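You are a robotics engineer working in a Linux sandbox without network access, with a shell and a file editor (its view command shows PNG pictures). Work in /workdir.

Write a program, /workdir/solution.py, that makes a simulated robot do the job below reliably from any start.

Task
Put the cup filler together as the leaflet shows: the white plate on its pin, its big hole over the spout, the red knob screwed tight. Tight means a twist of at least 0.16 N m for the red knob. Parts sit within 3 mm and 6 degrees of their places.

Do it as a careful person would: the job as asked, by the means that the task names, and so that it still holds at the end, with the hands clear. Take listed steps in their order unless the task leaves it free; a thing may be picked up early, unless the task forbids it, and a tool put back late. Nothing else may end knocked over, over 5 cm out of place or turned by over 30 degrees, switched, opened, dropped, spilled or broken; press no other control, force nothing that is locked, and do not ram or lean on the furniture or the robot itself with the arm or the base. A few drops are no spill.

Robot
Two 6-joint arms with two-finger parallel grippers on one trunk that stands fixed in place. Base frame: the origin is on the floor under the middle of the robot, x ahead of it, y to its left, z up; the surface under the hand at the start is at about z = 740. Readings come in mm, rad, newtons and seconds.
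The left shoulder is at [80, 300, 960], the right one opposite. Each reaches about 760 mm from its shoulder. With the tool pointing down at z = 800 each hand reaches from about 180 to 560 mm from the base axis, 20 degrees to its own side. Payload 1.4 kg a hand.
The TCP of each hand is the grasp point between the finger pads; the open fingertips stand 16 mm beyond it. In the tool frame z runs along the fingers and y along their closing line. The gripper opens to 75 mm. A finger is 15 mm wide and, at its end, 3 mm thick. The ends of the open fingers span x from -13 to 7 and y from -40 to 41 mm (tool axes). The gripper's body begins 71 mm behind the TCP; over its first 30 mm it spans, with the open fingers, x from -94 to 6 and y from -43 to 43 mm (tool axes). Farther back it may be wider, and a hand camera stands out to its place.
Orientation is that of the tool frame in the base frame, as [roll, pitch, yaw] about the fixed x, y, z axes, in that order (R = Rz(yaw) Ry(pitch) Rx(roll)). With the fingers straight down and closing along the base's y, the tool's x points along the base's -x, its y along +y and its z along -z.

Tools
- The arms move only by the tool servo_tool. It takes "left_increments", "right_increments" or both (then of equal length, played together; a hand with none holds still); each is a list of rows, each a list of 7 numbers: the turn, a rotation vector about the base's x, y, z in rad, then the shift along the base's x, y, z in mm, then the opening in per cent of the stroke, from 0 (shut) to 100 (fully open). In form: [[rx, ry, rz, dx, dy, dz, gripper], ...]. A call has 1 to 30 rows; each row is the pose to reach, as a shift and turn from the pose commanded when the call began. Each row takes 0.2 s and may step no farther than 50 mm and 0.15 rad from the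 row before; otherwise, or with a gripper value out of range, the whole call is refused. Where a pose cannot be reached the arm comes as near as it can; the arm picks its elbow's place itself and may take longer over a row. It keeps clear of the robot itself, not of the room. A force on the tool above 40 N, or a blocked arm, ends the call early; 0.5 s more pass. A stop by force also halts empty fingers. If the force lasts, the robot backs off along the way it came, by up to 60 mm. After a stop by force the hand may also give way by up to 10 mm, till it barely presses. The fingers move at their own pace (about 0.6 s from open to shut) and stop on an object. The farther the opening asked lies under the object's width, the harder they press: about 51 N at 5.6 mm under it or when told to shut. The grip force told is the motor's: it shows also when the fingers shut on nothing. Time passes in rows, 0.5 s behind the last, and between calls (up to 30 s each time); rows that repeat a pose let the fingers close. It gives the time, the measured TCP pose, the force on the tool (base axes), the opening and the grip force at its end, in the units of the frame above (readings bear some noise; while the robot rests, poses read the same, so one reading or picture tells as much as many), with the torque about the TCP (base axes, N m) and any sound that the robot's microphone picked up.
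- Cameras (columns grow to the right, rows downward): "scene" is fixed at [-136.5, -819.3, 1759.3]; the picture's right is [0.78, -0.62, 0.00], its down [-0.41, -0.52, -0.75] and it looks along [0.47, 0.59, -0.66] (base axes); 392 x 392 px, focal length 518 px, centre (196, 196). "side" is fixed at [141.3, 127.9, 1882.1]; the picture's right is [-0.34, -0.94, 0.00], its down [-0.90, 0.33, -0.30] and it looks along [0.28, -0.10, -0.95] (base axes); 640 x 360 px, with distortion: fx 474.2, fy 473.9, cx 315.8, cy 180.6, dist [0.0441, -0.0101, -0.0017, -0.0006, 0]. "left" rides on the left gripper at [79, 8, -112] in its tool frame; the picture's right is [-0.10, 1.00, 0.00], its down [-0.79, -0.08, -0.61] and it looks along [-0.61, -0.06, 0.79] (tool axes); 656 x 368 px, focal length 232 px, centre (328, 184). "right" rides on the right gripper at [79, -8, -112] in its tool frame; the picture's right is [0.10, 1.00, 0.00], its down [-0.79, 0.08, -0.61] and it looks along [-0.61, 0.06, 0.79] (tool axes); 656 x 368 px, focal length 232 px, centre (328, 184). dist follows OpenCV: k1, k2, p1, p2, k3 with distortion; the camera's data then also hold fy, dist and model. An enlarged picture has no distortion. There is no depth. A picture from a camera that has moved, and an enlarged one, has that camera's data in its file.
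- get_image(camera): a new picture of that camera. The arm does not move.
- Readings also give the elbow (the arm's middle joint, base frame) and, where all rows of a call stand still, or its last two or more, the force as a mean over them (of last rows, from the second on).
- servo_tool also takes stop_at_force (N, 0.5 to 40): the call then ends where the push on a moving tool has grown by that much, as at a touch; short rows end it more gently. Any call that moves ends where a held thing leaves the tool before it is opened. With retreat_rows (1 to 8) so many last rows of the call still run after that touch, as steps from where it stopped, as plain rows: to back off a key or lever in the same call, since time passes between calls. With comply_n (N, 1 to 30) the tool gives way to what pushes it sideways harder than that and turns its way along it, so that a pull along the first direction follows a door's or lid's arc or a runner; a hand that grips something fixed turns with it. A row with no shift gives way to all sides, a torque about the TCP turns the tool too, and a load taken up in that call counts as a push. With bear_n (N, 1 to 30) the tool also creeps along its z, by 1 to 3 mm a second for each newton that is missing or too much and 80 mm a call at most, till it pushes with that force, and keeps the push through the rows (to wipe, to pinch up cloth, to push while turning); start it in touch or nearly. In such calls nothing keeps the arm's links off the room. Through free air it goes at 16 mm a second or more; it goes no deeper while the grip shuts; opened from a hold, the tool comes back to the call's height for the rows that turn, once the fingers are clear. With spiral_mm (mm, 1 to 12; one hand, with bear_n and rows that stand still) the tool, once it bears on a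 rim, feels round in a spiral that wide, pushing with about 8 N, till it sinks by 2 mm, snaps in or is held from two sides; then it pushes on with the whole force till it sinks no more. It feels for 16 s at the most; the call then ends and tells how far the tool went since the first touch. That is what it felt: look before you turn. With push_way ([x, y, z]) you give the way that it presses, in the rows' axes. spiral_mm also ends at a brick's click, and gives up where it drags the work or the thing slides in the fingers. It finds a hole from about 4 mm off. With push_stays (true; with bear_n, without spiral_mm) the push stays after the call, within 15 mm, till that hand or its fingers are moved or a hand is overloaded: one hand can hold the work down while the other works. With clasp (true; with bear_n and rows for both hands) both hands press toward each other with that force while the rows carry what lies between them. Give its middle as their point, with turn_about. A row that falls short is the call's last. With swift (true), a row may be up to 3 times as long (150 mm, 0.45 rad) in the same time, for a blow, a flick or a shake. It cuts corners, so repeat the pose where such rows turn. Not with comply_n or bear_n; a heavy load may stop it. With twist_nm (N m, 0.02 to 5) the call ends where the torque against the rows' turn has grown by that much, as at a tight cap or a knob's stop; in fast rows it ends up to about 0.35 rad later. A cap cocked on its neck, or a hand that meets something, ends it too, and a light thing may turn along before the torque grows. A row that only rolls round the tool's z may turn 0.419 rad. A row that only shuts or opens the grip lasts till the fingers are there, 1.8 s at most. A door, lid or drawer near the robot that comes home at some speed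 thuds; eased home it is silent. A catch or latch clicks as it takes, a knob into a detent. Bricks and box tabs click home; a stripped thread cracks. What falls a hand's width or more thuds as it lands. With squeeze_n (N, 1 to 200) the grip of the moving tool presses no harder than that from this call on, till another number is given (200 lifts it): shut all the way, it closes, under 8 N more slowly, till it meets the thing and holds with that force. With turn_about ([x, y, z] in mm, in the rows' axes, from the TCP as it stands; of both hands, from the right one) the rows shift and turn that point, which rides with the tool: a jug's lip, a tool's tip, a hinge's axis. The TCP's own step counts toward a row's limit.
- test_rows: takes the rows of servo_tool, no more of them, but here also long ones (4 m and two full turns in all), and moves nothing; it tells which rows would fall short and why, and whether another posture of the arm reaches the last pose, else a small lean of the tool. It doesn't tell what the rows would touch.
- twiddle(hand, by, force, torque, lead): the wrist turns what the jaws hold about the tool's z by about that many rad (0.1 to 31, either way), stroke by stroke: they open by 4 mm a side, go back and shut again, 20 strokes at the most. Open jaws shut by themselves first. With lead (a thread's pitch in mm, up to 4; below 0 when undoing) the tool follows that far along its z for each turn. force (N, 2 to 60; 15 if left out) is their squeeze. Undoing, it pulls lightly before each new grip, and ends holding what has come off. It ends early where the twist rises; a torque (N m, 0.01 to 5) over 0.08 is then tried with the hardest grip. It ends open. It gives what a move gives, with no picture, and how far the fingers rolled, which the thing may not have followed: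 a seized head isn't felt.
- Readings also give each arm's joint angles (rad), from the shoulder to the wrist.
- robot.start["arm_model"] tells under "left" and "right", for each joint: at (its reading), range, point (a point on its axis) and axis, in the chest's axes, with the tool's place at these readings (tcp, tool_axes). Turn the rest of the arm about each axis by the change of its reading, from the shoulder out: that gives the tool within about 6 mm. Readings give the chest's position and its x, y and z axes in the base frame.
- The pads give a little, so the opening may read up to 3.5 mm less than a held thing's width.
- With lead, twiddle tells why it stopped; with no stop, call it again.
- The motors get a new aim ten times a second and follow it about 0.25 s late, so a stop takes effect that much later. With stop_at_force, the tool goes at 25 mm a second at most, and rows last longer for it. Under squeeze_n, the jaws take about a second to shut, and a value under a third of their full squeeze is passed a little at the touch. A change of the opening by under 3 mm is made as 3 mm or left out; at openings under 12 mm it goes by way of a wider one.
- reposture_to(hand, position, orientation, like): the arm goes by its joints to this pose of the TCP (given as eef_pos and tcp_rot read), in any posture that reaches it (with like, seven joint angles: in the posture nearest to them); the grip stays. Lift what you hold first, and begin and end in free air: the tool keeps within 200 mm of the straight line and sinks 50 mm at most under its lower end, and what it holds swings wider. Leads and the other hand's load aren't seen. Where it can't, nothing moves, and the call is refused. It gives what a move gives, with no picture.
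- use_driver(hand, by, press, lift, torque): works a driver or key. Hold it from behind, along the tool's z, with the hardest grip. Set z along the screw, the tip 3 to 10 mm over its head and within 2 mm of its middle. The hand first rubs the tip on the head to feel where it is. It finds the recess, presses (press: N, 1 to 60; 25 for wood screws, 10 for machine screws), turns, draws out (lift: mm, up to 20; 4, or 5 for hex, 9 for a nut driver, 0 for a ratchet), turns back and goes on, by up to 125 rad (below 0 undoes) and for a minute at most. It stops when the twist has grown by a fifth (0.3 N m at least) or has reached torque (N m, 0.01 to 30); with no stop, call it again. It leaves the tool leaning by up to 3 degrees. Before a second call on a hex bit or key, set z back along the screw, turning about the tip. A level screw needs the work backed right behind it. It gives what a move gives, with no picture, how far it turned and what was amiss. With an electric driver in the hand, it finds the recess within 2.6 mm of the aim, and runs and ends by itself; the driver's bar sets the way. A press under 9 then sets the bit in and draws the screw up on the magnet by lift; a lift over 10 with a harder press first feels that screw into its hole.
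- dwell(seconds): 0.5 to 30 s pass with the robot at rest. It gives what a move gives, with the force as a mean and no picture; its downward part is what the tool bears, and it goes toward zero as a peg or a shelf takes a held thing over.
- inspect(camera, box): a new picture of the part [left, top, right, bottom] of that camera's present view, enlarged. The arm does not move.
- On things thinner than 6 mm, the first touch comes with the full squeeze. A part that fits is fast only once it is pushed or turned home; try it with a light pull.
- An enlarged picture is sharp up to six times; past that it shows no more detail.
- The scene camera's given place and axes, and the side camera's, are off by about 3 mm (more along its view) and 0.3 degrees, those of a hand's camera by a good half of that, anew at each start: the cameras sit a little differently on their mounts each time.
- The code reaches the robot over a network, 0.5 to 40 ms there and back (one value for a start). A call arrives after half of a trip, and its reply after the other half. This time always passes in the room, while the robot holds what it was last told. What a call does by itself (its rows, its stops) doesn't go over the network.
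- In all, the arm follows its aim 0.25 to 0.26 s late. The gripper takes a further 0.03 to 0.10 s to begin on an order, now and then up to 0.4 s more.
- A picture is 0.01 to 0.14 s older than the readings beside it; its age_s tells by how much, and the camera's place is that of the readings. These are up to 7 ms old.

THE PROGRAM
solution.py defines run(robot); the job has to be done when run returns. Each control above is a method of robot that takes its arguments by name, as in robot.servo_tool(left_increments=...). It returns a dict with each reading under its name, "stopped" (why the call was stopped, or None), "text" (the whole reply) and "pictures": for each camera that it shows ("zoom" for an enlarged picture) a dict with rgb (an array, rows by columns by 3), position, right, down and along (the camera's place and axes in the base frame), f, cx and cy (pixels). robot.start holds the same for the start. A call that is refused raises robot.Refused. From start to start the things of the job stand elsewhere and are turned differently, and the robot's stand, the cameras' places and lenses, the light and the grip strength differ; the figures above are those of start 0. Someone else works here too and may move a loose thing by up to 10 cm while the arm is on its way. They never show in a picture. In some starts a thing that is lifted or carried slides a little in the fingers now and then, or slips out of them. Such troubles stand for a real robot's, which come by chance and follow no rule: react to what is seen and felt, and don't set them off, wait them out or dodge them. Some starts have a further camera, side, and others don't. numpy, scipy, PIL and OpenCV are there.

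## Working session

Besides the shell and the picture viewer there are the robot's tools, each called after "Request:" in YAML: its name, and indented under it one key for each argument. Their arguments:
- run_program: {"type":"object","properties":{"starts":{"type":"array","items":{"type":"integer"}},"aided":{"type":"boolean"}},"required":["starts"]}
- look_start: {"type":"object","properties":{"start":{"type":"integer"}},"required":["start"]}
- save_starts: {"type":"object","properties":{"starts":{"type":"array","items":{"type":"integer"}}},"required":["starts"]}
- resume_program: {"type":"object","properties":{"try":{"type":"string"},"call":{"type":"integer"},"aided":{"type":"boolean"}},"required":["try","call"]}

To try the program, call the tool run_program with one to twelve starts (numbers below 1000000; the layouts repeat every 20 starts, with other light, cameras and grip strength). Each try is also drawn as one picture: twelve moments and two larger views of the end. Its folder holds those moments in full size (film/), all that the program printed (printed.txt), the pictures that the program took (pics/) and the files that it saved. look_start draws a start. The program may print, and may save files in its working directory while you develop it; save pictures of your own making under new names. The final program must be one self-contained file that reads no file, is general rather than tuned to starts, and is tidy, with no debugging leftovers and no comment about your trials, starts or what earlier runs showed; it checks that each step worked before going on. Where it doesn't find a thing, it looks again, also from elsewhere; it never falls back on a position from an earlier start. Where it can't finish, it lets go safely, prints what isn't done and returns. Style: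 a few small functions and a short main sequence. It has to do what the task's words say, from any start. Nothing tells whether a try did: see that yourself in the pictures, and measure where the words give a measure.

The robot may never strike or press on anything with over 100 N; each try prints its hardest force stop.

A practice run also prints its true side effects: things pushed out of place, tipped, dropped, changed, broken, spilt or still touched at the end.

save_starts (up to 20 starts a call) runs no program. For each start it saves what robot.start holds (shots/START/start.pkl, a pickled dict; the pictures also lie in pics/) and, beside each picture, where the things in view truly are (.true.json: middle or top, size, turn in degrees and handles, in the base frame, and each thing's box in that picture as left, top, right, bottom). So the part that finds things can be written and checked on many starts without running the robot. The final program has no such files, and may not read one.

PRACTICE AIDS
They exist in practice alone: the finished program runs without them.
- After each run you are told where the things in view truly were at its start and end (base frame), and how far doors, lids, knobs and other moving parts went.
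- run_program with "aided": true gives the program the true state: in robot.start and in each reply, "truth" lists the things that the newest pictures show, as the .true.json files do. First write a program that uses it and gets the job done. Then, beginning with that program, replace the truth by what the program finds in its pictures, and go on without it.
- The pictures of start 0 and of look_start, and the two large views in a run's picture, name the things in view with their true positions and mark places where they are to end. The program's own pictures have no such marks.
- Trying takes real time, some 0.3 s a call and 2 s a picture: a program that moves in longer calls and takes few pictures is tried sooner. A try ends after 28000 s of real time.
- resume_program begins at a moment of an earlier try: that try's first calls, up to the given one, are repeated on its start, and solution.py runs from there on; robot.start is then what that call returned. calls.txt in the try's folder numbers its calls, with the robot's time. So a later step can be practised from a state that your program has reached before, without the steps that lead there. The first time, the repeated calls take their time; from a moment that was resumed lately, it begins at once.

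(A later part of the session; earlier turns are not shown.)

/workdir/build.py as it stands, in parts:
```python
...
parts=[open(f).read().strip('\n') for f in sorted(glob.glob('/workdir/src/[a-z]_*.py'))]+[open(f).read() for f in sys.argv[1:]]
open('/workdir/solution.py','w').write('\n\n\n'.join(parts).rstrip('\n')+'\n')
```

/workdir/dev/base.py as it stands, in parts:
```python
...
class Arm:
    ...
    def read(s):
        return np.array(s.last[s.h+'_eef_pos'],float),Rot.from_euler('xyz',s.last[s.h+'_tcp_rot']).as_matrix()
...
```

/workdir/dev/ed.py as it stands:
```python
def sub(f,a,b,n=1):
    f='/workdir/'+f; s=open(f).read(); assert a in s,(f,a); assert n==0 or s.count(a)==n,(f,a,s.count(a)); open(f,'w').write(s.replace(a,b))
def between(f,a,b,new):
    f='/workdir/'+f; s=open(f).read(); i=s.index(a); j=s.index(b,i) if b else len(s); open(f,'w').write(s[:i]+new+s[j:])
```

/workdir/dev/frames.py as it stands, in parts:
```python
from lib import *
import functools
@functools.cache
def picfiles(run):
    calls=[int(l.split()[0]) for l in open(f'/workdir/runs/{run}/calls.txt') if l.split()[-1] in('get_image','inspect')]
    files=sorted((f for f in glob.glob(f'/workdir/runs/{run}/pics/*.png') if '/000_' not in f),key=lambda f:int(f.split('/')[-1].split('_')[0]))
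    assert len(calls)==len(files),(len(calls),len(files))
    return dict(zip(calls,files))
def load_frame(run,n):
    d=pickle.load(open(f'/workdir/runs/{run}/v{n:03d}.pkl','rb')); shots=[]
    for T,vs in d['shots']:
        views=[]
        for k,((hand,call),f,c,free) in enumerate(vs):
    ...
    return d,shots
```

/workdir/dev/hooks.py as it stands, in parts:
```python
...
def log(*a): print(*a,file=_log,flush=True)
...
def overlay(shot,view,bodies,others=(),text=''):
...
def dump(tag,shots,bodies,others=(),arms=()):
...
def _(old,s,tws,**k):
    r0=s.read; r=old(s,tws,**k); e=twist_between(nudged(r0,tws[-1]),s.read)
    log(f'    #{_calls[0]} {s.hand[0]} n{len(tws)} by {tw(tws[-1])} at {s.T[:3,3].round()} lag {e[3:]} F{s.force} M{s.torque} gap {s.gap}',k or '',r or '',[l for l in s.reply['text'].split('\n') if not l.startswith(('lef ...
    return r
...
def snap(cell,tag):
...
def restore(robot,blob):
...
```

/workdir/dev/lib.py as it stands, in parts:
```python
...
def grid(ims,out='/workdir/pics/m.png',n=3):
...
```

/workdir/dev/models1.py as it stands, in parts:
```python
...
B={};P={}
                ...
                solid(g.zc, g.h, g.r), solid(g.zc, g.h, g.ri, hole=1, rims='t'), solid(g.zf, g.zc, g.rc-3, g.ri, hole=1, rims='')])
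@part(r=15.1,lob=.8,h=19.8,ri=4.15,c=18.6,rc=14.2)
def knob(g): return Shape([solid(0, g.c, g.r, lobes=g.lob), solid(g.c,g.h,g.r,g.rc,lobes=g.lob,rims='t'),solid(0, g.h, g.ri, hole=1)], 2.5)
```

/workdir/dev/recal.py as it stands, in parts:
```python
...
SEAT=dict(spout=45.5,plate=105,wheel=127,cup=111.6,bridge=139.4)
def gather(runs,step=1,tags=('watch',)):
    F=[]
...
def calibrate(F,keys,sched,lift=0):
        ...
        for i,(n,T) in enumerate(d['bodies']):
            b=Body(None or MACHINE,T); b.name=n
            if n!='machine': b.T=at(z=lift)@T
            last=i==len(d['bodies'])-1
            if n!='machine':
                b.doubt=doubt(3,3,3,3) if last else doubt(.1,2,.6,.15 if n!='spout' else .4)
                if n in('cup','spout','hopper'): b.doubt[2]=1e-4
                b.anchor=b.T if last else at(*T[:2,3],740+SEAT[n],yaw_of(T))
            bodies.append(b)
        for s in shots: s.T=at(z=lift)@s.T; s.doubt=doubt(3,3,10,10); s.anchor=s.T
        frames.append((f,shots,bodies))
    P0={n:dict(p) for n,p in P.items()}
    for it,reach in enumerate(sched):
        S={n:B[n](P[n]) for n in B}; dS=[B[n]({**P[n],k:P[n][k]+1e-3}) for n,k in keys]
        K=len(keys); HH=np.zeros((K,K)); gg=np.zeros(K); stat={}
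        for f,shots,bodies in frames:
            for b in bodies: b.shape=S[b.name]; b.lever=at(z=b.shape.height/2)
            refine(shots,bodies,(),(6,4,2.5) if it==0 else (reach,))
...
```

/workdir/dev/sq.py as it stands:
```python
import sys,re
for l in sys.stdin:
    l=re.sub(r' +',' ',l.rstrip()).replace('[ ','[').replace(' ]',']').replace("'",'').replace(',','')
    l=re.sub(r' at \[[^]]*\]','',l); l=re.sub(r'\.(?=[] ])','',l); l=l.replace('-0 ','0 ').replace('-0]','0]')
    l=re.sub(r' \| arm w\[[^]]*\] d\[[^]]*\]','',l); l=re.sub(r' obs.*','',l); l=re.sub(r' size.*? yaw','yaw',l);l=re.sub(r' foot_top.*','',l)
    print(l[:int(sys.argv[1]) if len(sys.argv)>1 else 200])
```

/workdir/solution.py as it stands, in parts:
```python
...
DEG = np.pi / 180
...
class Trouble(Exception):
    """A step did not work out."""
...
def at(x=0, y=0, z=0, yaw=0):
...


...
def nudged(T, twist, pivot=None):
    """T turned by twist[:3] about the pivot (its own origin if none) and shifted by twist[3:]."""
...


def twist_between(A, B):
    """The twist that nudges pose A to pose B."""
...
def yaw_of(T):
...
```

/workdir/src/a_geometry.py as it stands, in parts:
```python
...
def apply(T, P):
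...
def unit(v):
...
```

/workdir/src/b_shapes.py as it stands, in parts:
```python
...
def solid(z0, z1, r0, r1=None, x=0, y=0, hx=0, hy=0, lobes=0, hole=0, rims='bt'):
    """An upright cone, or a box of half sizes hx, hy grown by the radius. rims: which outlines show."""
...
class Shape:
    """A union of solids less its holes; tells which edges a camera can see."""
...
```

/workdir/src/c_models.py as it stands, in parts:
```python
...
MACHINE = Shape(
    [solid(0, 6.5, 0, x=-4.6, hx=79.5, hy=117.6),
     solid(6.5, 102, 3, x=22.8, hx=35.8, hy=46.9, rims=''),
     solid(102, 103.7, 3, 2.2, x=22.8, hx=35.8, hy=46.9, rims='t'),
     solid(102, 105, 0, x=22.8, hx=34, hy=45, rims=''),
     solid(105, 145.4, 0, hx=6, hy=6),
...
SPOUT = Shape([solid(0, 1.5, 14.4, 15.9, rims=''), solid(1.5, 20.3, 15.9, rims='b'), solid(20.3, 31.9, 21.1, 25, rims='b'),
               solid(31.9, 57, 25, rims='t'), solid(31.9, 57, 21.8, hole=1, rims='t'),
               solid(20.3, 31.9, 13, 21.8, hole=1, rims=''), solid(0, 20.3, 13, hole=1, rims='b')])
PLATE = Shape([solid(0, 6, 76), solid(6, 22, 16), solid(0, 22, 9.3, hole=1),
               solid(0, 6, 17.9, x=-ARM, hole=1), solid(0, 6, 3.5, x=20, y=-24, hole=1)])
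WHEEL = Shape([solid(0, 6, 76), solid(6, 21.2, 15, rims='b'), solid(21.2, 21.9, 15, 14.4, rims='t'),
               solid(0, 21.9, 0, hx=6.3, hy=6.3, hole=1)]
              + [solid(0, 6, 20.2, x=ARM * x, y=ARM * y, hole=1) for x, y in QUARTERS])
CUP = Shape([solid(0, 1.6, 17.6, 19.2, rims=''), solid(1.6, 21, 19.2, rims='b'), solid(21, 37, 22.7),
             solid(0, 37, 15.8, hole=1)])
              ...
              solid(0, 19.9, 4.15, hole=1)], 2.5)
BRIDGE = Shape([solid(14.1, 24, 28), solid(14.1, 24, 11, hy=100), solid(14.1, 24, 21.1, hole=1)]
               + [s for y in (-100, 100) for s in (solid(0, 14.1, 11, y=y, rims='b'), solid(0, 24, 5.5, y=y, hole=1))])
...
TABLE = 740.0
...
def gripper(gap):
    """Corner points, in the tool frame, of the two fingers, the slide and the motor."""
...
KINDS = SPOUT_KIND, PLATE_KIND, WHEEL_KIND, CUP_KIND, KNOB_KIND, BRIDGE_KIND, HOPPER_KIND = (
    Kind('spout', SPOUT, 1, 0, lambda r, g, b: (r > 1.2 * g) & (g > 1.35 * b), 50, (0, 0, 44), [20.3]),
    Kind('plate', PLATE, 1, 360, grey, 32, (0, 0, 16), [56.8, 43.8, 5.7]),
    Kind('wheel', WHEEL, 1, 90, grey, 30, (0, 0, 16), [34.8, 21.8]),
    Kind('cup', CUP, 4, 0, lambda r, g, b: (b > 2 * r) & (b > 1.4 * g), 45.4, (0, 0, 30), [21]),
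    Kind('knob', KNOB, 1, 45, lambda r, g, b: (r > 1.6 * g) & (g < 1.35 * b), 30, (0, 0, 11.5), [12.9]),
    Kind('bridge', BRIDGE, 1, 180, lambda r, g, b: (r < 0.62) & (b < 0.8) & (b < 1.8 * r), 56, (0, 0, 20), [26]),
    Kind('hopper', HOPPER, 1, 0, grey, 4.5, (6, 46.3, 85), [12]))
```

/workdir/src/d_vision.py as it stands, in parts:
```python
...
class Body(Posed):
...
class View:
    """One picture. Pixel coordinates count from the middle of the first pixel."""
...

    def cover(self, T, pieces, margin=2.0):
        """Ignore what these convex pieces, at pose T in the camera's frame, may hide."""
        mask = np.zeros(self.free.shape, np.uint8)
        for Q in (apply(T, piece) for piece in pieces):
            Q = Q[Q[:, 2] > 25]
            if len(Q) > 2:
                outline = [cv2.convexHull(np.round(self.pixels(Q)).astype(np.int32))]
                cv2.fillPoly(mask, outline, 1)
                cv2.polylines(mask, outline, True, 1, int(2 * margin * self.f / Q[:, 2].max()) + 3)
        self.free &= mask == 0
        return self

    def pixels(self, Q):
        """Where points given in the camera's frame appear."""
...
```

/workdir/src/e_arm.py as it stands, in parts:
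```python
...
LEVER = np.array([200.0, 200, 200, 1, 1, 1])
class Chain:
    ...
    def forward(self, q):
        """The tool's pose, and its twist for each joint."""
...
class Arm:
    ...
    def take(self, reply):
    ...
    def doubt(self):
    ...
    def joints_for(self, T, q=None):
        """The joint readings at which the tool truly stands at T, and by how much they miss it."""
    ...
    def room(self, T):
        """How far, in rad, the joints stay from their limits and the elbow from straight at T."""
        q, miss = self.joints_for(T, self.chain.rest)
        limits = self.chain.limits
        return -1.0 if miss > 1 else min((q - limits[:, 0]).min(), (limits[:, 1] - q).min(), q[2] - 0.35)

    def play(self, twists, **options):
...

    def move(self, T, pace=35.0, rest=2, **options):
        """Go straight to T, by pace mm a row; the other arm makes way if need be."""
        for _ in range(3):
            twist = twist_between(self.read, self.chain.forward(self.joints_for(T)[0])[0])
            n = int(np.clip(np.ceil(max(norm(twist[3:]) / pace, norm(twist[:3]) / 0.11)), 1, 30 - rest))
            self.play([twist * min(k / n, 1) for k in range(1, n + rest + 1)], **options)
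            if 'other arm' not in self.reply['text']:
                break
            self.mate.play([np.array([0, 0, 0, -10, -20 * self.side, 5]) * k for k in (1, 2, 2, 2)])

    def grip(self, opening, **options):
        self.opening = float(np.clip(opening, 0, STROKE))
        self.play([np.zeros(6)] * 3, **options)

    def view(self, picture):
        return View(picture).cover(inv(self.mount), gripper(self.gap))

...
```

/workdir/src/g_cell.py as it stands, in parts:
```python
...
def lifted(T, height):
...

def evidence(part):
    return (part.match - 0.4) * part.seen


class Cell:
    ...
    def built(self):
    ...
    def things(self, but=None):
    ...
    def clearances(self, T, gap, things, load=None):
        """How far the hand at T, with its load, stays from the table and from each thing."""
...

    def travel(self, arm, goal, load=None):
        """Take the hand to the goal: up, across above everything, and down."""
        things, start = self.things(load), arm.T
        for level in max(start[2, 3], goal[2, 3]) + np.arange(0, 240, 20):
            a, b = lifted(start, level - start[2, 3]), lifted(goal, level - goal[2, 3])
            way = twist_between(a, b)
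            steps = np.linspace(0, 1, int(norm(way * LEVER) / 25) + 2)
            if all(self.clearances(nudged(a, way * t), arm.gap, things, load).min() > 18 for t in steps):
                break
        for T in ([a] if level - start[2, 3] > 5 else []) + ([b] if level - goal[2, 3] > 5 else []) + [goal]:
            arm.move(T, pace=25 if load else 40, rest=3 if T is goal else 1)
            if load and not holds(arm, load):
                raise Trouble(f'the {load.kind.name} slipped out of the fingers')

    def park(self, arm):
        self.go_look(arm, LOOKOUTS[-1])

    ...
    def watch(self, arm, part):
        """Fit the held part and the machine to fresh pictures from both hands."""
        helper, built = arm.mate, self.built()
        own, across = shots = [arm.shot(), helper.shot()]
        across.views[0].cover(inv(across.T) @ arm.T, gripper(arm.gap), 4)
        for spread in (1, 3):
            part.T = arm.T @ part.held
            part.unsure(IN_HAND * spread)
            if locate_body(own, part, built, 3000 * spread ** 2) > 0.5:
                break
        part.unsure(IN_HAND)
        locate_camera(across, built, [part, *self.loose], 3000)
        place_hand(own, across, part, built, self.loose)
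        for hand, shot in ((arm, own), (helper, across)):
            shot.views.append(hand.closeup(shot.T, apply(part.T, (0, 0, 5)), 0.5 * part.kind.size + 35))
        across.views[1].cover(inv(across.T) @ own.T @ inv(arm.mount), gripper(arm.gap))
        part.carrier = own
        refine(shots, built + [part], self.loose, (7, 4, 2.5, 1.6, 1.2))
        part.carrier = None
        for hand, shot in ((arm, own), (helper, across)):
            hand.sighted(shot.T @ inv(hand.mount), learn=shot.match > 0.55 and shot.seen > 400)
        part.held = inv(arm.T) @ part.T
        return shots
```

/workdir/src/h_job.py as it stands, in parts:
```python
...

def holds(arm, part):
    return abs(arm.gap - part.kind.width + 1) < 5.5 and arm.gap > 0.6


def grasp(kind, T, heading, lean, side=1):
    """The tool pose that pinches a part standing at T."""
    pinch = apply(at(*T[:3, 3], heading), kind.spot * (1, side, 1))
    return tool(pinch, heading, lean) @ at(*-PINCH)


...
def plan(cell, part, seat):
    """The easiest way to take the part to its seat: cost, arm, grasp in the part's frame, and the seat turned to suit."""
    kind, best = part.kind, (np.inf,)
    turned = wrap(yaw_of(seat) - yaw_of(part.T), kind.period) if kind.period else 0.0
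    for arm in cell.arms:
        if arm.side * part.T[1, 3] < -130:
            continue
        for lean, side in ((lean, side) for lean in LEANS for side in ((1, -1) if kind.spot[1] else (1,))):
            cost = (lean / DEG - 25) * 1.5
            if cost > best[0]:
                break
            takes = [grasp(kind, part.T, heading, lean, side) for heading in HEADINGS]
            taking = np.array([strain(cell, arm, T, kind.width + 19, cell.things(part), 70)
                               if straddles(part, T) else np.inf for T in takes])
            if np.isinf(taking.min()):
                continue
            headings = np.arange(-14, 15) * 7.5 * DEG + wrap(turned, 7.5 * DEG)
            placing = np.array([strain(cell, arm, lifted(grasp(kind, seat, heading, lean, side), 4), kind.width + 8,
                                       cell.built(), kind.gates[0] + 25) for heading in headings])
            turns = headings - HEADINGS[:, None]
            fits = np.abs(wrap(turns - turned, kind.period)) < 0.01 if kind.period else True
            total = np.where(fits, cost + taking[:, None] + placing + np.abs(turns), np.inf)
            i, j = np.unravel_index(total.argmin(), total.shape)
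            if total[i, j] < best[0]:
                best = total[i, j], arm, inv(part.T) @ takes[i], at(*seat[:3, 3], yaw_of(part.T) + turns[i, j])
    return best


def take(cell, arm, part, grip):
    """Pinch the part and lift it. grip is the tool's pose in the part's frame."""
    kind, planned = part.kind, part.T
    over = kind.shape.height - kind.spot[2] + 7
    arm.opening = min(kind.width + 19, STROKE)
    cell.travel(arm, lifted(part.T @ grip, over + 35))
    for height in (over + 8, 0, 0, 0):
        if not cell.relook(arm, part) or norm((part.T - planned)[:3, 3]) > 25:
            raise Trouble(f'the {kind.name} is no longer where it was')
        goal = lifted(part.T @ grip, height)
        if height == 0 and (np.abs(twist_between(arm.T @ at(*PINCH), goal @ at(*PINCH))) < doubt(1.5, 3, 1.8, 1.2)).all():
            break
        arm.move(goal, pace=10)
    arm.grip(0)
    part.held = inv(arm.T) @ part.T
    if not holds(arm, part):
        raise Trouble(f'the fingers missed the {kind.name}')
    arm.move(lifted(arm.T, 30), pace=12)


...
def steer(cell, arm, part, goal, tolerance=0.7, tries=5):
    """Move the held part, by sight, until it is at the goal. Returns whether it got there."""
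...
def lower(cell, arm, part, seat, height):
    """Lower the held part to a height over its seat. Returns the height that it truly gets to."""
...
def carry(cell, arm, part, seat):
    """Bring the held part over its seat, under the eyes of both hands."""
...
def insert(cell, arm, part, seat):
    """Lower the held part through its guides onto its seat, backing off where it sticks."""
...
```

View /workdir/pics/m.png

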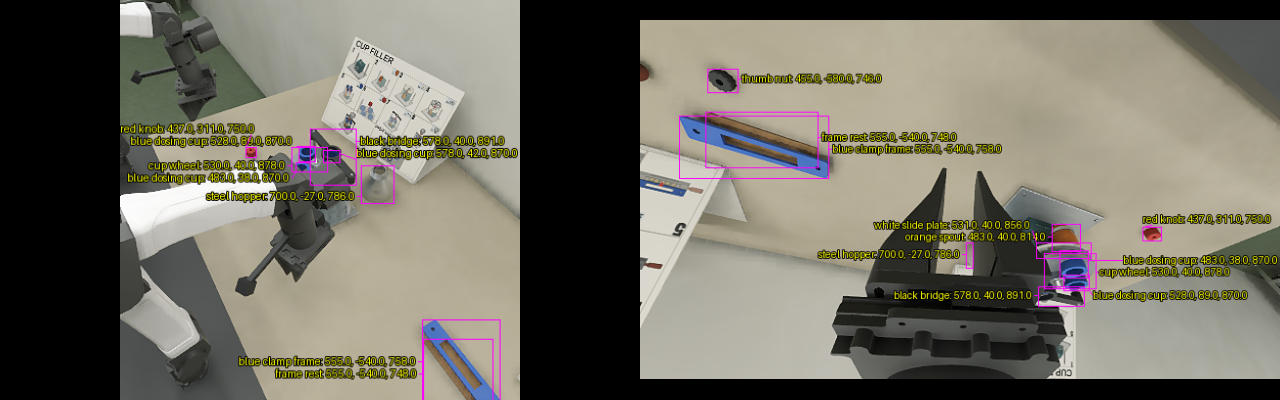

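```bash
cd /workdir; cat > /tmp/e.py <<'E'
import sys; sys.path.insert(0,'/workdir/dev')
from ed import *
between('src/e_arm.py','    def move(','    def grip(','''    def move(self, *poses, pace=35.0, rest=2, **options):
        """Go through these poses by pace mm a row; the other arm makes way if need be. Returns why it stopped, if so."""
        path, q = [self.read], self.q
        for T in poses:
            q, last = self.joints_for(T, q)[0], path[-1]
            way = twist_between(last, self.chain.forward(q)[0])
            n = int(max(norm(way[3:]) / pace, norm(way[:3]) / 0.11) + 1)
            path += [nudged(last, way * k / n) for k in range(1, n + 1)]
        for _ in range(20):
            rows, path = path[1:29], path[28:]
            stopped = self.play([twist_between(self.read, T) for T in rows + rows[-1:] * rest], **options)
            if 'other arm' in self.reply['text']:
                self.mate.play([np.array([0, 0, 0, -10, -20 * self.side, 5]) * k for k in (1, 2, 2, 2)])
                path = rows + path[1:]
                nearest = int(np.argmin([norm(twist_between(self.read, T) * LEVER) for T in path]))
                path = [self.read, *path[nearest:]]
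            if stopped or len(path) < 2:
                return stopped

''')
sub('src/e_arm.py','q[2] - 0.35)','q[2] - 0.5)')
between('src/g_cell.py','    def travel(','    def park(','''    def headroom(self, arm, T, load, margin):
        """The lowest level, from T up, at which the hand and its load are clear of everything."""
        clear = (h for h in range(0, 240, 10)
                 if self.clearances(lifted(T, h), arm.gap, self.things(load), load).min() > margin)
        return T[2, 3] + next(clear, 240)

    def travel(self, arm, goal, load=None):
        """Take the hand to the goal above whatever is in the way; a load is carried no higher than need be."""
        start, way = arm.T, twist_between(arm.T, goal)
        path = [nudged(start, way * t) for t in np.linspace(0, 1, int(norm((way * LEVER)[:5]) / 22) + 2)]
        if load:
            path[1:-1] = [lifted(T, min(start[2, 3], goal[2, 3]) - T[2, 3]) for T in path[1:-1]]
        levels = [self.headroom(arm, T, load, 18 if load else 24) for T in path]
        path = [lifted(T, min(max(levels[:i + 2]), max(levels[max(i - 1, 0):])) - T[2, 3]) for i, T in enumerate(path)]
        stopped = arm.move(*path, goal, pace=25 if load else 40, rest=2)
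        if load:
            check_hold(arm, load)
        if stopped:
            raise Trouble(f'the {arm.hand} arm was stopped on its way')

''')
between('src/h_job.py','def holds(','def grasp(','')
sub('src/g_cell.py','def evidence(','''def check_hold(arm, part):
    if abs(arm.gap - part.kind.width) > 6 or arm.gap < 0.6:
        raise Trouble(f'the {part.kind.name} is not in the fingers')


def evidence(''')
sub('src/h_job.py','''    if not holds(arm, part):
        raise Trouble(f'the fingers missed the {kind.name}')
    arm.move(lifted(arm.T, 30), pace=12)''','''    check_hold(arm, part)
    arm.move(lifted(arm.T, 25), pace=10)
    check_hold(arm, part)''')
sub('src/h_job.py','cell.built(), kind.gates[0] + 25)','cell.built(), rise)')
sub('src/h_job.py','''    for arm in cell.arms:
        if arm.side * part.T''','''    rise = max(TABLE + MACHINE.height + 20 - seat[2, 3], kind.gates[0] + 20)
    for arm in cell.arms:
        if arm.side * part.T''')
sub('src/c_models.py',"4.5, (6, 46.3, 85)","6.5, (11, 45.3, 80)")
sub('dev/hooks.py',"gap {s.gap}'","gap {s.gap} el {s.q[2]:.2f}'")
sub('dev/hooks.py',"'left joints','right joints'","'left joints','right joints','stops so far','stopped in'")
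E
python3 /tmp/e.py; cat > dev/rs.py <<'E'
# rs.py RUN SNAP script: build a resume program with that snapshot
import sys,base64,subprocess,pickle
run,tag,script=sys.argv[1:4]; b=open(f'/workdir/runs/{run}/snap_{tag}.pkl','rb').read()
open('/tmp/blob.py','w').write('BLOB='+repr(base64.b64encode(b).decode())+'\n')
subprocess.run(['python3','build.py','dev/hooks.py','/tmp/blob.py',script],cwd='/workdir')
compile(open('/workdir/solution.py').read(),'s','exec'); print('call',pickle.loads(b)['call'])
E
cat > dev/x4.py <<'E'
def truth(cell):
    r=cell.arms[0].robot.get_image(camera='scene'); t=[(t['centre'],t['yaw'],t['tilt']) for t in r.get('truth',[]) if 'knob' in t['name']]
    if not t: r=cell.arms[0].robot.get_image(camera='left'); t=[(t['centre'],t['yaw'],t['tilt']) for t in r.get('truth',[]) if 'knob' in t['name']]
    log('TRUE',t)
def stroke(arm,axis,angle,shift=(0,0,0),**k):
    return arm.move(*[nudged(arm.T,np.r_[0,0,angle,shift]*t,axis) for t in np.linspace(0,1,int(abs(angle)/.1)+2)[1:]],**k)
def run(robot):
    try:
        cell=restore(robot,BLOB)
        part=next(p for p in cell.loose if p.kind is KNOB_KIND); arm=cell.arms[0]; cell.park(cell.arms[1])
        h=np.arctan2(part.T[1,3]-300,part.T[0,3]-80); y=yaw_of(part.T)+22.5*DEG; h=y+np.round((h-y)/(45*DEG))*45*DEG
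        grip=inv(part.T)@grasp(KNOB_KIND,part.T,h,35*DEG)
        take(cell,arm,part,grip); cell.loose.remove(part)
        S=cell.mounted[2].T@at(z=21.9); S=at(*S[:3,3],yaw_of(part.T)+15*DEG-h); seat=lambda:S
        carry(cell,arm,part,seat)
        steer(cell,arm,part,lambda:lifted(S,17),.5)
        snap(cell,'hover'); pickle.dump((part.T,part.held,S),open('knob.pkl','wb'))
        log('LOW',lower(cell,arm,part,seat,8)); truth(cell)
        for i in range(3):
            stroke(arm,part.T[:3,3],-30*DEG,np.r_[(S-part.T)[:2,3]*.7,-.5]); cell.watch(arm,part); truth(cell)
        arm.move(lifted(arm.T,8),pace=3); cell.watch(arm,part); truth(cell)
        arm.move(lifted(arm.T,6),pace=3); cell.watch(arm,part); truth(cell)
    except Exception: log(traceback.format_exc()); print(traceback.format_exc()[-300:])
E
python3 dev/rs.py 012_start1 7 dev/x4.py
```

```text
call 473
```

Request:
resume_program:
  try: "012_start1"
  call: 473
  aided: true

```text
start 1: the program ran to its end; ended at 479 s after 81 calls; force stops 0; side effects: filler knob is still touched; picture: runs/013_start1/film.png
truly, at the start (base frame, mm): orange spout middle [415.0, 204.0, 768.0], turned -60.0 degrees; white slide plate middle [592.0, 246.0, 751.0], turned -102.0 degrees; cup wheel middle [611.0, -173.0, 751.0], turned -79.0 degrees; blue dosing cup middle [397.0, -33.0, 758.0], turned -79.0 degrees; blue dosing cup middle [370.0, -204.0, 758.0], turned -110.0 degrees; blue dosing cup middle [477.0, -214.0, 758.0], turned -80.0 degrees; blue dosing cup middle [552.0, -330.0, 758.0], turned -75.0 degrees; black bridge middle [459.0, 454.0, 752.0], turned 24.0 degrees; steel hopper middle [702.0, -365.0, 786.0], turned -88.0 degrees; red knob middle [326.0, 279.0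, 750.0], turned -107.0 degrees; blue clamp frame middle [555.0, -540.0, 758.0], turned -90.0 degrees; thumb nut middle [455.0, -580.0, 746.0], turned -90.0 degrees; frame rest middle [555.0, -540.0, 748.0], turned -90.0 degrees
truly, at the end (base frame, mm): orange spout middle [482.0, 39.0, 814.0], turned -61.0 degrees; white slide plate middle [531.0, 40.0, 856.0], turned -90.0 degrees; cup wheel middle [530.0, 40.0, 878.0], turned -89.0 degrees; blue dosing cup middle [577.0, 41.0, 870.0], turned -78.0 degrees; blue dosing cup middle [481.0, 38.0, 870.0], turned -109.0 degrees; blue dosing cup middle [530.0, -9.0, 870.0], turned -79.0 degrees; blue dosing cup middle [528.0, 88.0, 870.0], turned -75.0 degrees; black bridge middle [459.0, 454.0, 752.0], turned 24.0 degrees; steel hopper middle [702.0, -365.0, 786.0], turned -88.0 degrees; red knob middle [530.0, 40.0, 906.0], turned -164.0 degrees; cup filler leaflet middle [853.0, -16.0, 873.0], turned -83.0 degrees
```

```bash
cd /workdir; cat runs/013_start1/log.txt | sed 's/ by w.* at / /' | python3 dev/sq.py 190
```

```text
 #3 r n22 [299 -289 982] lag [0 1.4 0.1] F[0.5 0.3 0.8] M[-0.01 0.03 0.0] gap 54.6 el 1.87
 #4 l n15 [320 307 813] lag [3 -0.4 1.8] F[-1.5 -0.3 1.9] M[0.0 0.02 -0.01] gap 49.1 el 2.69
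 relook v001 True 0.65/216 part w[0 0 -0.5] d[6.9 -5.5 0] arm w[-0.2 -0.3 0] d[0.1 0 0.7]
 #7 l n5 [321 304 784] lag [-2.5 2 -0.2] F[0.1 0.4 1.2] M[0.0 0.0 0.0] gap 49.1 el 2.72
 relook v002 True 0.66/214 part w[0 0 0.2] d[-0.3 -1 0] arm w[-0.1 -0.2 0] d[0.1 0 -0.1]
 #10 l n5 [323 299 760] lag [0 -1.2 -1.1] F[0.0 0.1 1.5] M[-0.01 -0.01 -0.04] gap 49.1 el 2.72
 relook v003 True 0.71/210 part w[0 0 0.2] d[0 0 0] arm w[0 0.2 0] d[0.1 0 0.5]
 #13 l n3 [324 300 760] lag [0.2 0.5 0] F[0.5 0.4 0.8] M[0.01 0.01 -0.01] gap 31.0 el 2.72
 #14 l n5 [323 298 786] lag [-0.3 -1.3 1.1] F[-0.2 -0.3 -1.0] M[0.0 -0.02 0.01] gap 31.0 el 2.70
 #15 r n19 [452 -85 1027] lag [-0.9 -2.8 -0.6] F[-2.1 -0.8 -0.7] M[-0.01 0.06 0.01] gap 54.6 el 1.43
 #16 l n26 [521 56 935] lag [0.5 0.9 -1.8] F[2.3 -2.3 0.5] M[0.02 0.0 0.02] gap 31.0 el 0.68
 watch v004 m0.62/152 cams [0.76 0.87] OFF w[-0.6 0.2 -6.2] d[-2.4 0.2 25.4] slip w[-0.6 0.3 0.3] d[-1.5 -2.7 0.6]
 #21 l n4 [521 57 925] lag [-0.8 -1.1 0] F[-1.4 1.3 -0.6] M[0.01 0.03 -0.04] gap 31.0 el 0.71
 watch v005 m0.62/152 cams [0.77 0.88] OFF w[-0.1 -0.1 -6.6] d[0 -0.6 16.6] slip w[0.2 -0.1 -0.6] d[0.7 0.2 -0.2]
 #26 l n3 [521 57 924] lag [-0.4 0 -1.5] F[2.4 -1.9 0.3] M[0.01 0.02 -0.03] gap 31.0 el 0.72
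 watch v006 m0.65/152 cams [0.79 0.88] OFF w[0 -0.3 -7.1] d[0.6 -0.1 14.7] slip w[0 -0.2 -0.5] d[1.2 0.2 -0.4]
 #31 l n3 [521 57 925] lag [0.4 -0.1 0] F[2.5 -2.3 0.4] M[0.02 0.01 -0.02] gap 31.0 el 0.70
 watch v007 m0.65/155 cams [0.78 0.87] OFF w[0.3 -0.4 -6.8] d[0.5 0.3 15.8] slip w[0.1 -0.1 -0.1] d[0.2 0 -0.1]
 #36 l n3 [521 58 925] lag [0.1 0.8 -0.1] F[0.4 0.2 -0.7] M[0.05 0.0 0.02] gap 31.0 el 0.67
 watch v008 m0.64/155 cams [0.77 0.88] OFF w[0.3 0.3 -6.3] d[-1.7 0 16.7] slip w[-0.1 0.3 0.2] d[-1.4 -0.3 0.5]
 #41 l n3 [522 57 927] lag [0.7 -0.5 1.3] F[-1.3 1.0 -0.2] M[0.01 -0.01 0.02] gap 31.0 el 0.67
 watch v009 m0.63/154 cams [0.76 0.88] OFF w[-0.1 0 -6.2] d[-0.5 -1.5 18.3] slip w[0 0 0.1] d[0.1 0 0]
SNAP hover 45
 #46 l n6 [521 57 920] lag [0 0 3.5] F[2.0 -2.8 3.1] M[-0.01 0.05 0.0] gap 31.0 el 0.75
 watch v010 m0.63/153 cams [0.77 0.89] OFF w[-0.4 -0.5 -6.1] d[-0.2 -1.3 12.4] slip w[-0.1 -0.1 0.1] d[0.3 0 -0.1]
LOW 12.581836845014777
TRUE [([529.0 39.0 912.0] -74.0 1)]
 #52 l n8 [523 58 917] lag [1.5 -0.1 -4] F[2.2 -2.0 0.3] M[0.01 -0.15 0.04] gap 31.0 el 1.09
 watch v011 m0.58/173 cams [0.76 0.87] OFF w[-0.2 0 9.3] d[3.5 -1.2 6.4] slip w[0.2 0.2 0.3] d[2.2 -0.6 -0.8]
TRUE [([530.0 40.0 907.0] -104.0 0)]
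 #58 l n8 [524 58 916] lag [1.7 -3 0.7] F[0.3 -0.1 -5.6] M[0.01 0.08 0.05] gap 31.0 el 1.12
 watch v012 m0.53/178 cams [0.77 0.87] OFF w[-0.6 0.3 -21.1] d[2.7 -2.9 6.3] slip w[-0.1 0.5 -0.9] d[-0.1 -0.2 0]
TRUE [([530.0 40.0 907.0] -133.0 0)]
 #64 l n8 [526 59 916] lag [0.9 -2.2 0.2] F[-0.9 -1.3 -4.2] M[-0.05 0.52 0.03] gap 31.0 el 0.84
 watch v013 m0.61/161 cams [0.79 0.88] OFF w[0.3 0.4 -5] d[0.1 0.1 7.5] slip w[1.3 0.2 1.3] d[-0.8 4 1.2]
TRUE [([530.0 40.0 906.0] -163.0 0)]
 #70 l n5 [526 58 917] lag [0.3 -0.1 -6.2] F[-1.8 -2.8 -13.7] M[-0.21 0.06 0.07] gap 31.0 el 0.80
 watch v014 m0.62/164 cams [0.78 0.88] OFF w[0.4 0.4 -5.8] d[0.1 0.3 7.5] slip w[-0.5 -0.1 0.1] d[0 0.1 0.1]
TRUE [([530.0 40.0 906.0] -164.0 0)]
 #76 l n5 [525 58 917] lag [0 -0.1 -5.1] F[1.0 -3.7 -17.1] M[-0.23 0.32 0.01] gap 31.0 el 0.79
 watch v015 m0.60/164 cams [0.78 0.88] OFF w[0.5 0.5 -6.2] d[0.1 0.5 7.4] slip w[-0.3 0 -0.3] d[0 -0.1 0]
TRUE [([530.0 40.0 906.0] -164.0 0)]
```

```bash
cd /workdir/dev; cat > t13.py <<'E'
from frames import *
ims=[]
for n in (9,11,13):
    d,sh=load_frame('013_start1',n); B=[Body(MACHINE if k=='machine' else next(q.shape for q in KINDS if q.name==k),T) for k,T in d['bodies']]
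    for s in sh:
        im=overlay(s,s.views[1],B[-1:],B,scale=3); c=(s.views[1].pixels(apply(inv(s.T),B[-1].pivot))*3).astype(int)
        ims.append(im[max(c[1]-260,0):c[1]+260,c[0]-300:c[0]+300][::-1,::-1])
grid(ims[::2]+ims[1::2],n=3)
E
python3 t13.py
```

```text
Traceback (most recent call last):
  File "/workdir/dev/t13.py", line 4, in <module>
    d,sh=load_frame('013_start1',n); B=[Body(MACHINE if k=='machine' else next(q.shape for q in KINDS if q.name==k),T) for k,T in d['bodies']]
         ~~~~~~~~~~^^^^^^^^^^^^^^^^
  File "/workdir/dev/frames.py", line 14, in load_frame
    rgb=np.array(Image.open(picfiles(run)[call]).convert('RGB'))
                            ~~~~~~~~^^^^^
  File "/workdir/dev/frames.py", line 7, in picfiles
    assert len(calls)==len(files),(len(calls),len(files))
           ^^^^^^^^^^^^^^^^^^^^^^
AssertionError: (350, 62)
```

View /workdir/pics/m.png

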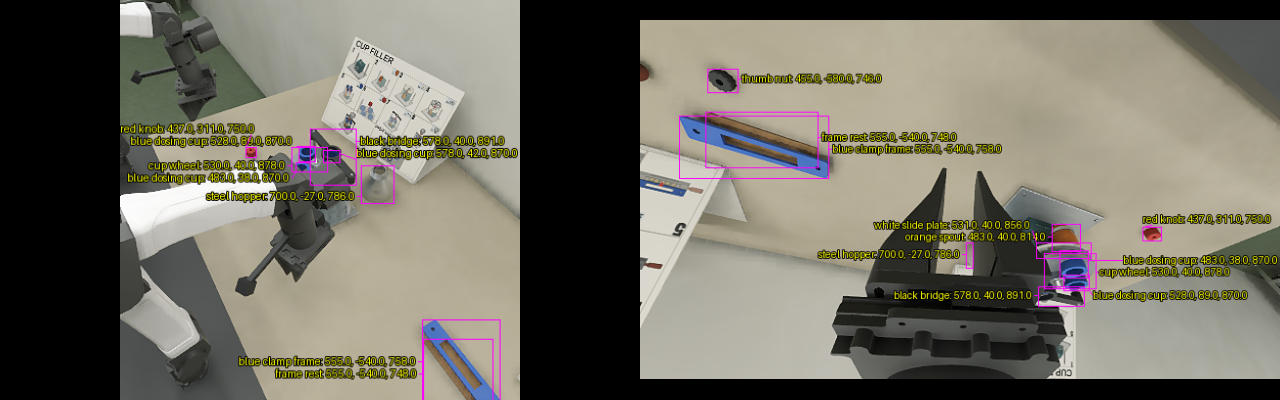

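```bash
cd /workdir/dev; python3 - <<'E'
from ed import *
sub('dev/frames.py',"    assert len(calls)==len(files),(len(calls),len(files))\n","    if len(calls)>len(files): calls=calls[-len(files):]; calls=[c-calls[0]+1 for c in calls]\n")
E
python3 t13.py && echo ok
```

```text
ok
```

View /workdir/pics/m.png

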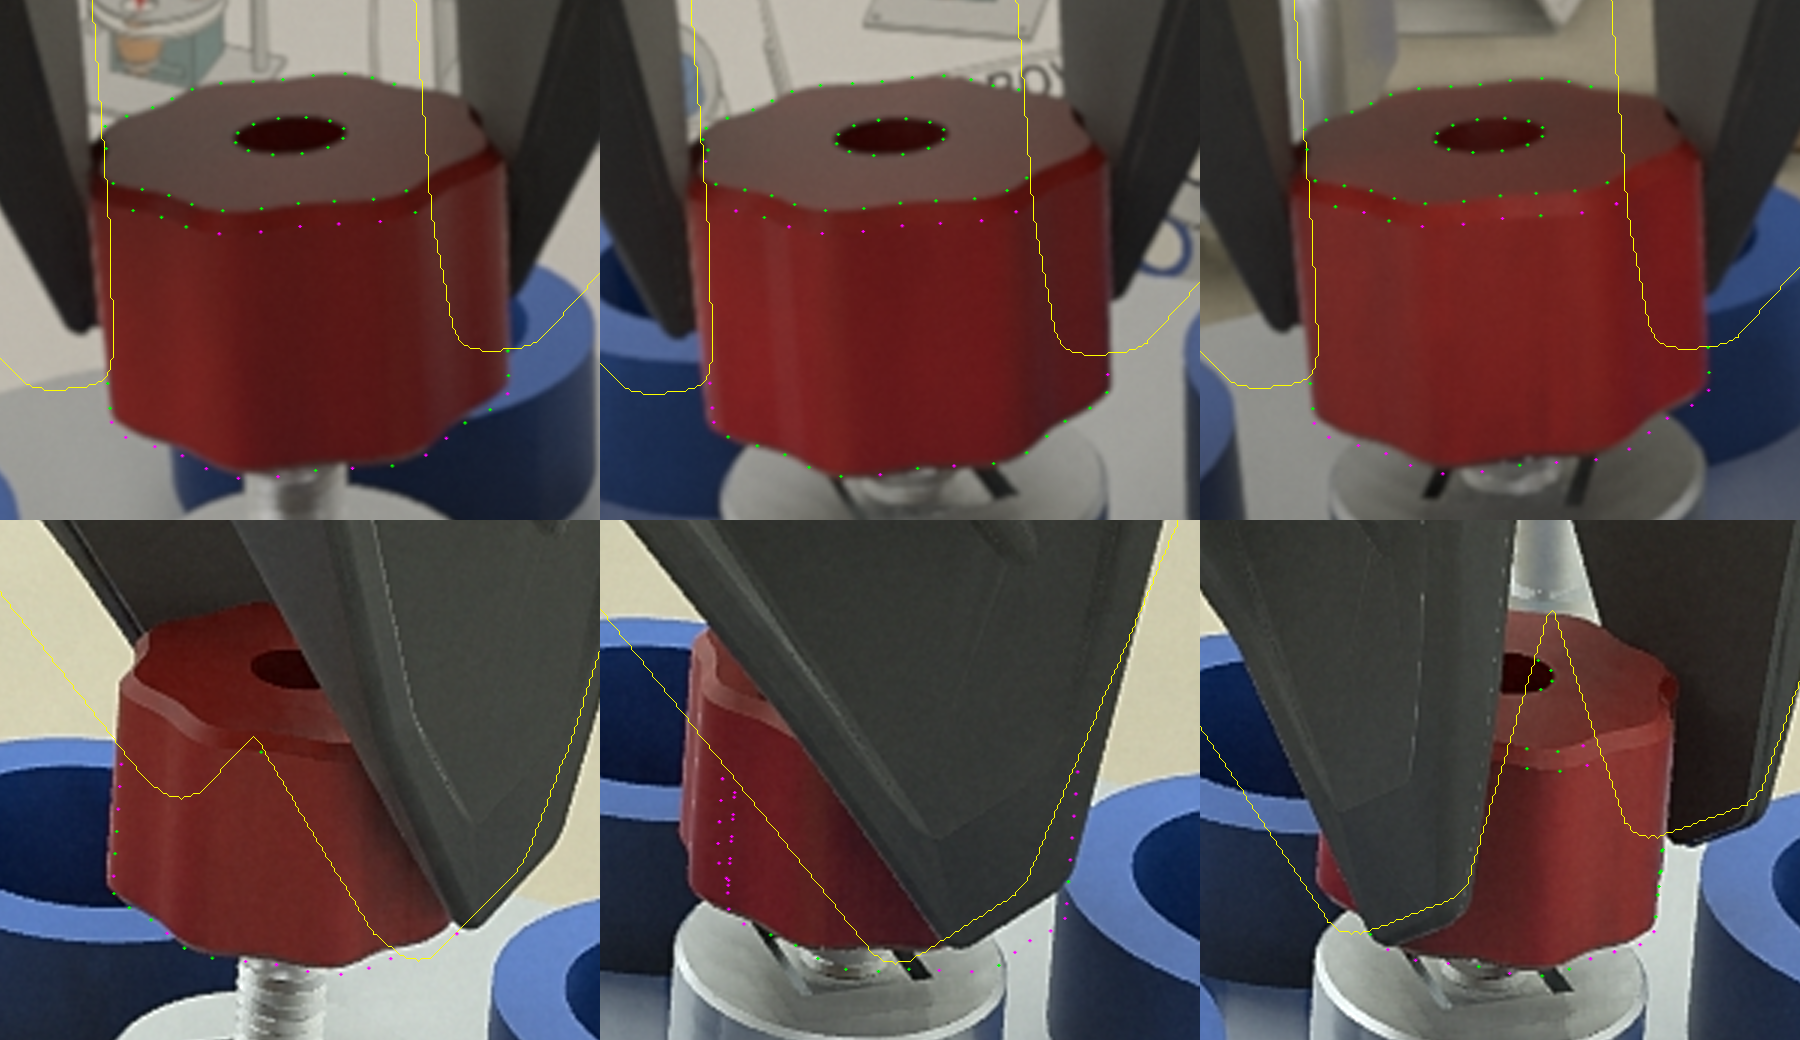

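```bash
cd /workdir/dev; python3 - <<'E'
from ed import *
between('dev/models1.py',"@part(r=15.1,lob",None,'''@part(r=15.3,lob=.7,h=20,ri=4.15,c=18.8,rc=14.3,b=1.0)
def knob(g): return Shape([solid(0,g.b,g.r-1,g.r,lobes=g.lob,rims=''),solid(g.b, g.c, g.r, lobes=g.lob), solid(g.c,g.h,g.r,g.rc,lobes=g.lob,rims='t'),solid(0, g.h, g.ri, hole=1)], 2.5)
''')
sub('dev/recal.py',"            bodies.append(b)\n","""            if last and d.get('centred'):
                W=d['bodies'][3][1]; b.T=b.anchor=at(*W[:2,3],T[2,3]+.7,yaw_of(T)); b.doubt=doubt(.1,5,.2,3)
            bodies.append(b)
""")
E
cat > recal3.py <<'E'
from recal import *
for n,S in dict(machine=MACHINE,spout=SPOUT,plate=PLATE,wheel=WHEEL,cup=CUP).items(): B[n]=lambda p,S=S:S
SEAT.update(cup=112,spout=45.7)
F=gather(['013_start1'])
for f,d,sh in F: d['centred']=int(f[-7:-4])>10
F=[f for f in F if f[1]['centred']]
keys=[('knob',k) for k in P['knob'] if k!='h']
frames=calibrate(F,keys,(6,5,4,3,3,2.5,2,2,1.6,1.6,1.3),0)
print([b[-1].T[2,3]-740 for f,sh,b in frames])
ims=[]
for f,sh,Bd in frames[::2]:
    for s in sh:
        im=overlay(s,s.views[1],Bd[-1:],Bd,scale=3); c=(s.views[1].pixels(apply(inv(s.T),Bd[-1].pivot))*3).astype(int)
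        ims.append(im[max(c[1]-220,0):c[1]+220,c[0]-260:c[0]+260][::-1,::-1])
grid(ims[::2]+ims[1::2],n=3)
E
python3 recal3.py | tail -3
```

```text
1.3 {'machine': 0.751, 'plate': 0.807, 'wheel': 0.767, 'cup': 0.903, 'knob': 0.746, 'spout': 0.748}
knob r=15.28 lob=0.62 ri=4.04 c=18.79 rc=14.16 b=0.82
[np.float64(156.60149046465438), np.float64(156.59077165389874), np.float64(156.46010088398373), np.float64(156.45518112372815), np.float64(156.456436433793)]
```

```bash
cd /workdir; python3 - <<'E'
import sys; sys.path.insert(0,'dev')
from ed import *
between('src/c_models.py','KNOB = ','BRIDGE = ','''KNOB = Shape([solid(0, 0.85, 14.4, 15.3, lobes=0.62, rims=''), solid(0.85, 18.8, 15.3, lobes=0.62),
              solid(18.8, 20, 15.3, 14.2, lobes=0.62, rims='t'), solid(0, 20, 4.05, hole=1)], 2.5)
''')
sub('src/g_cell.py',"across.views[1].cover(inv(across.T) @ own.T @ inv(arm.mount), gripper(arm.gap))","across.views[1].cover_gripper(inv(across.T) @ own.T @ inv(arm.mount), arm.gap)")
sub('src/g_cell.py',"across.views[0].cover(inv(across.T) @ arm.T, gripper(arm.gap), 4)","across.views[0].cover_gripper(inv(across.T) @ arm.T, arm.gap, 4)")
sub('src/e_arm.py',"View(picture).cover(inv(self.mount), gripper(self.gap))","View(picture).cover_gripper(inv(self.mount), self.gap)")
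sub('src/d_vision.py','''    def cover(self, T, pieces, margin=2.0):
        """Ignore what these convex pieces, at pose T in the camera's frame, may hide."""
        mask = np.zeros(self.free.shape, np.uint8)
        for Q in (apply(T, piece) for piece in pieces):
''','''    def cover_gripper(self, T, gap, margin=2.0):
        """Ignore what a gripper at pose T, in the camera's frame, may hide of the thing that it holds."""
        mask, pieces, sideways = np.zeros(self.free.shape, np.uint8), gripper(gap), T[:3, 1] @ unit(T[:3, 3])
        if abs(sideways) > 0.5:
            del pieces[int(sideways < 0)]
        for Q in (apply(T, piece) for piece in pieces):
''')
E
cat > dev/x4.py <<'E'
def truth(cell):
    r=cell.arms[0].robot.get_image(camera='scene'); t=[(t['centre'],t['yaw'],t['tilt']) for t in r.get('truth',[]) if 'knob' in t['name']]
    if not t: r=cell.arms[0].robot.get_image(camera='left'); t=[(t['centre'],t['yaw'],t['tilt']) for t in r.get('truth',[]) if 'knob' in t['name']]
    log('TRUE',t)
def swing(arm,start,axis,angle,**k):
    return arm.move(*[nudged(start,np.r_[0,0,angle*t,0,0,0],axis) for t in np.linspace(0,1,int(abs(angle)/.1)+2)[1:]],**k)
def run(robot):
    try:
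        cell=restore(robot,BLOB)
        part=next(p for p in cell.loose if p.kind is KNOB_KIND); arm=cell.arms[0]; cell.park(cell.arms[1])
        h=np.arctan2(part.T[1,3]-300,part.T[0,3]-80); y=yaw_of(part.T)+22.5*DEG; h=y+np.round((h-y)/(45*DEG))*45*DEG
        grip=inv(part.T)@grasp(KNOB_KIND,part.T,h,40*DEG)
        take(cell,arm,part,grip); cell.loose.remove(part)
        S=cell.mounted[2].T@at(z=21.9); S=at(*S[:3,3],yaw_of(part.T)+15*DEG-h); seat=lambda:S
        carry(cell,arm,part,seat)
        steer(cell,arm,part,lambda:lifted(S,17),.5)
        log('LOW',lower(cell,arm,part,seat,7)); truth(cell)
        for i in range(3):
            swing(arm,arm.T,part.T[:3,3],-30*DEG); cell.watch(arm,part); truth(cell)
        z=part.T[2,3]-S[2,3]
        for i in range(28):
            arm.grip(42,squeeze_n=10); swing(arm,grasp(KNOB_KIND,lifted(S,z),-75*DEG,40*DEG),S[:3,3],90*DEG); arm.grip(0)
            if i%8==0: part.held=inv(arm.T)@at(*S[:2,3],S[2,3]+z,yaw_of(part.T)); cell.watch(arm,part)
            swing(arm,arm.T,S[:3,3],-90*DEG); z=max(z-.31,0)
            if i%8==0: cell.watch(arm,part); z=part.T[2,3]-S[2,3]
            if i%4==0 or i>20: truth(cell)
            if i in(19,22): snap(cell,f'k{i}'); pickle.dump((part.T,part.held,S,z),open(f'knob{i}.pkl','wb'))
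        arm.grip(42); arm.move(lifted(arm.T,40))
    except Exception: log(traceback.format_exc()); print(traceback.format_exc()[-300:])
E
python3 dev/rs.py 012_start1 7 dev/x4.py
```

```text
call 473
```

Request:
resume_program:
  try: "012_start1"
  call: 473
  aided: true

```text
start 1: the program ran to its end; ended at 815 s after 228 calls; force stops 0; side effects: none; picture: runs/014_start1/film.png
truly, at the start (base frame, mm): orange spout middle [415.0, 204.0, 768.0], turned -60.0 degrees; white slide plate middle [592.0, 246.0, 751.0], turned -102.0 degrees; cup wheel middle [611.0, -173.0, 751.0], turned -79.0 degrees; blue dosing cup middle [397.0, -33.0, 758.0], turned -79.0 degrees; blue dosing cup middle [370.0, -204.0, 758.0], turned -110.0 degrees; blue dosing cup middle [477.0, -214.0, 758.0], turned -80.0 degrees; blue dosing cup middle [552.0, -330.0, 758.0], turned -75.0 degrees; black bridge middle [459.0, 454.0, 752.0], turned 24.0 degrees; steel hopper middle [702.0, -365.0, 786.0], turned -88.0 degrees; red knob middle [326.0, 279.0, 750.0], turned -107.0 degrees; blue clamp frame middle [555.0, -540.0, 758.0], turned -90.0 degrees; thumb nut middle [455.0, -580.0, 746.0], turned -90.0 degrees; frame rest middle [555.0, -540.0, 748.0], turned -90.0 degrees
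truly, at the end (base frame, mm): orange spout middle [482.0, 39.0, 814.0], turned -61.0 degrees; white slide plate middle [531.0, 40.0, 856.0], turned -90.0 degrees; cup wheel middle [530.0, 40.0, 878.0], turned -89.0 degrees; blue dosing cup middle [577.0, 41.0, 870.0], turned -78.0 degrees; blue dosing cup middle [481.0, 38.0, 870.0], turned -109.0 degrees; blue dosing cup middle [530.0, -9.0, 870.0], turned -79.0 degrees; blue dosing cup middle [528.0, 88.0, 870.0], turned -75.0 degrees; black bridge middle [459.0, 454.0, 752.0], turned 24.0 degrees; steel hopper middle [702.0, -365.0, 786.0], turned -88.0 degrees; red knob middle [530.0, 40.0, 899.0], turned -74.0 degrees; cup filler leaflet middle [853.0, -16.0, 873.0], turned -83.0 degrees
```

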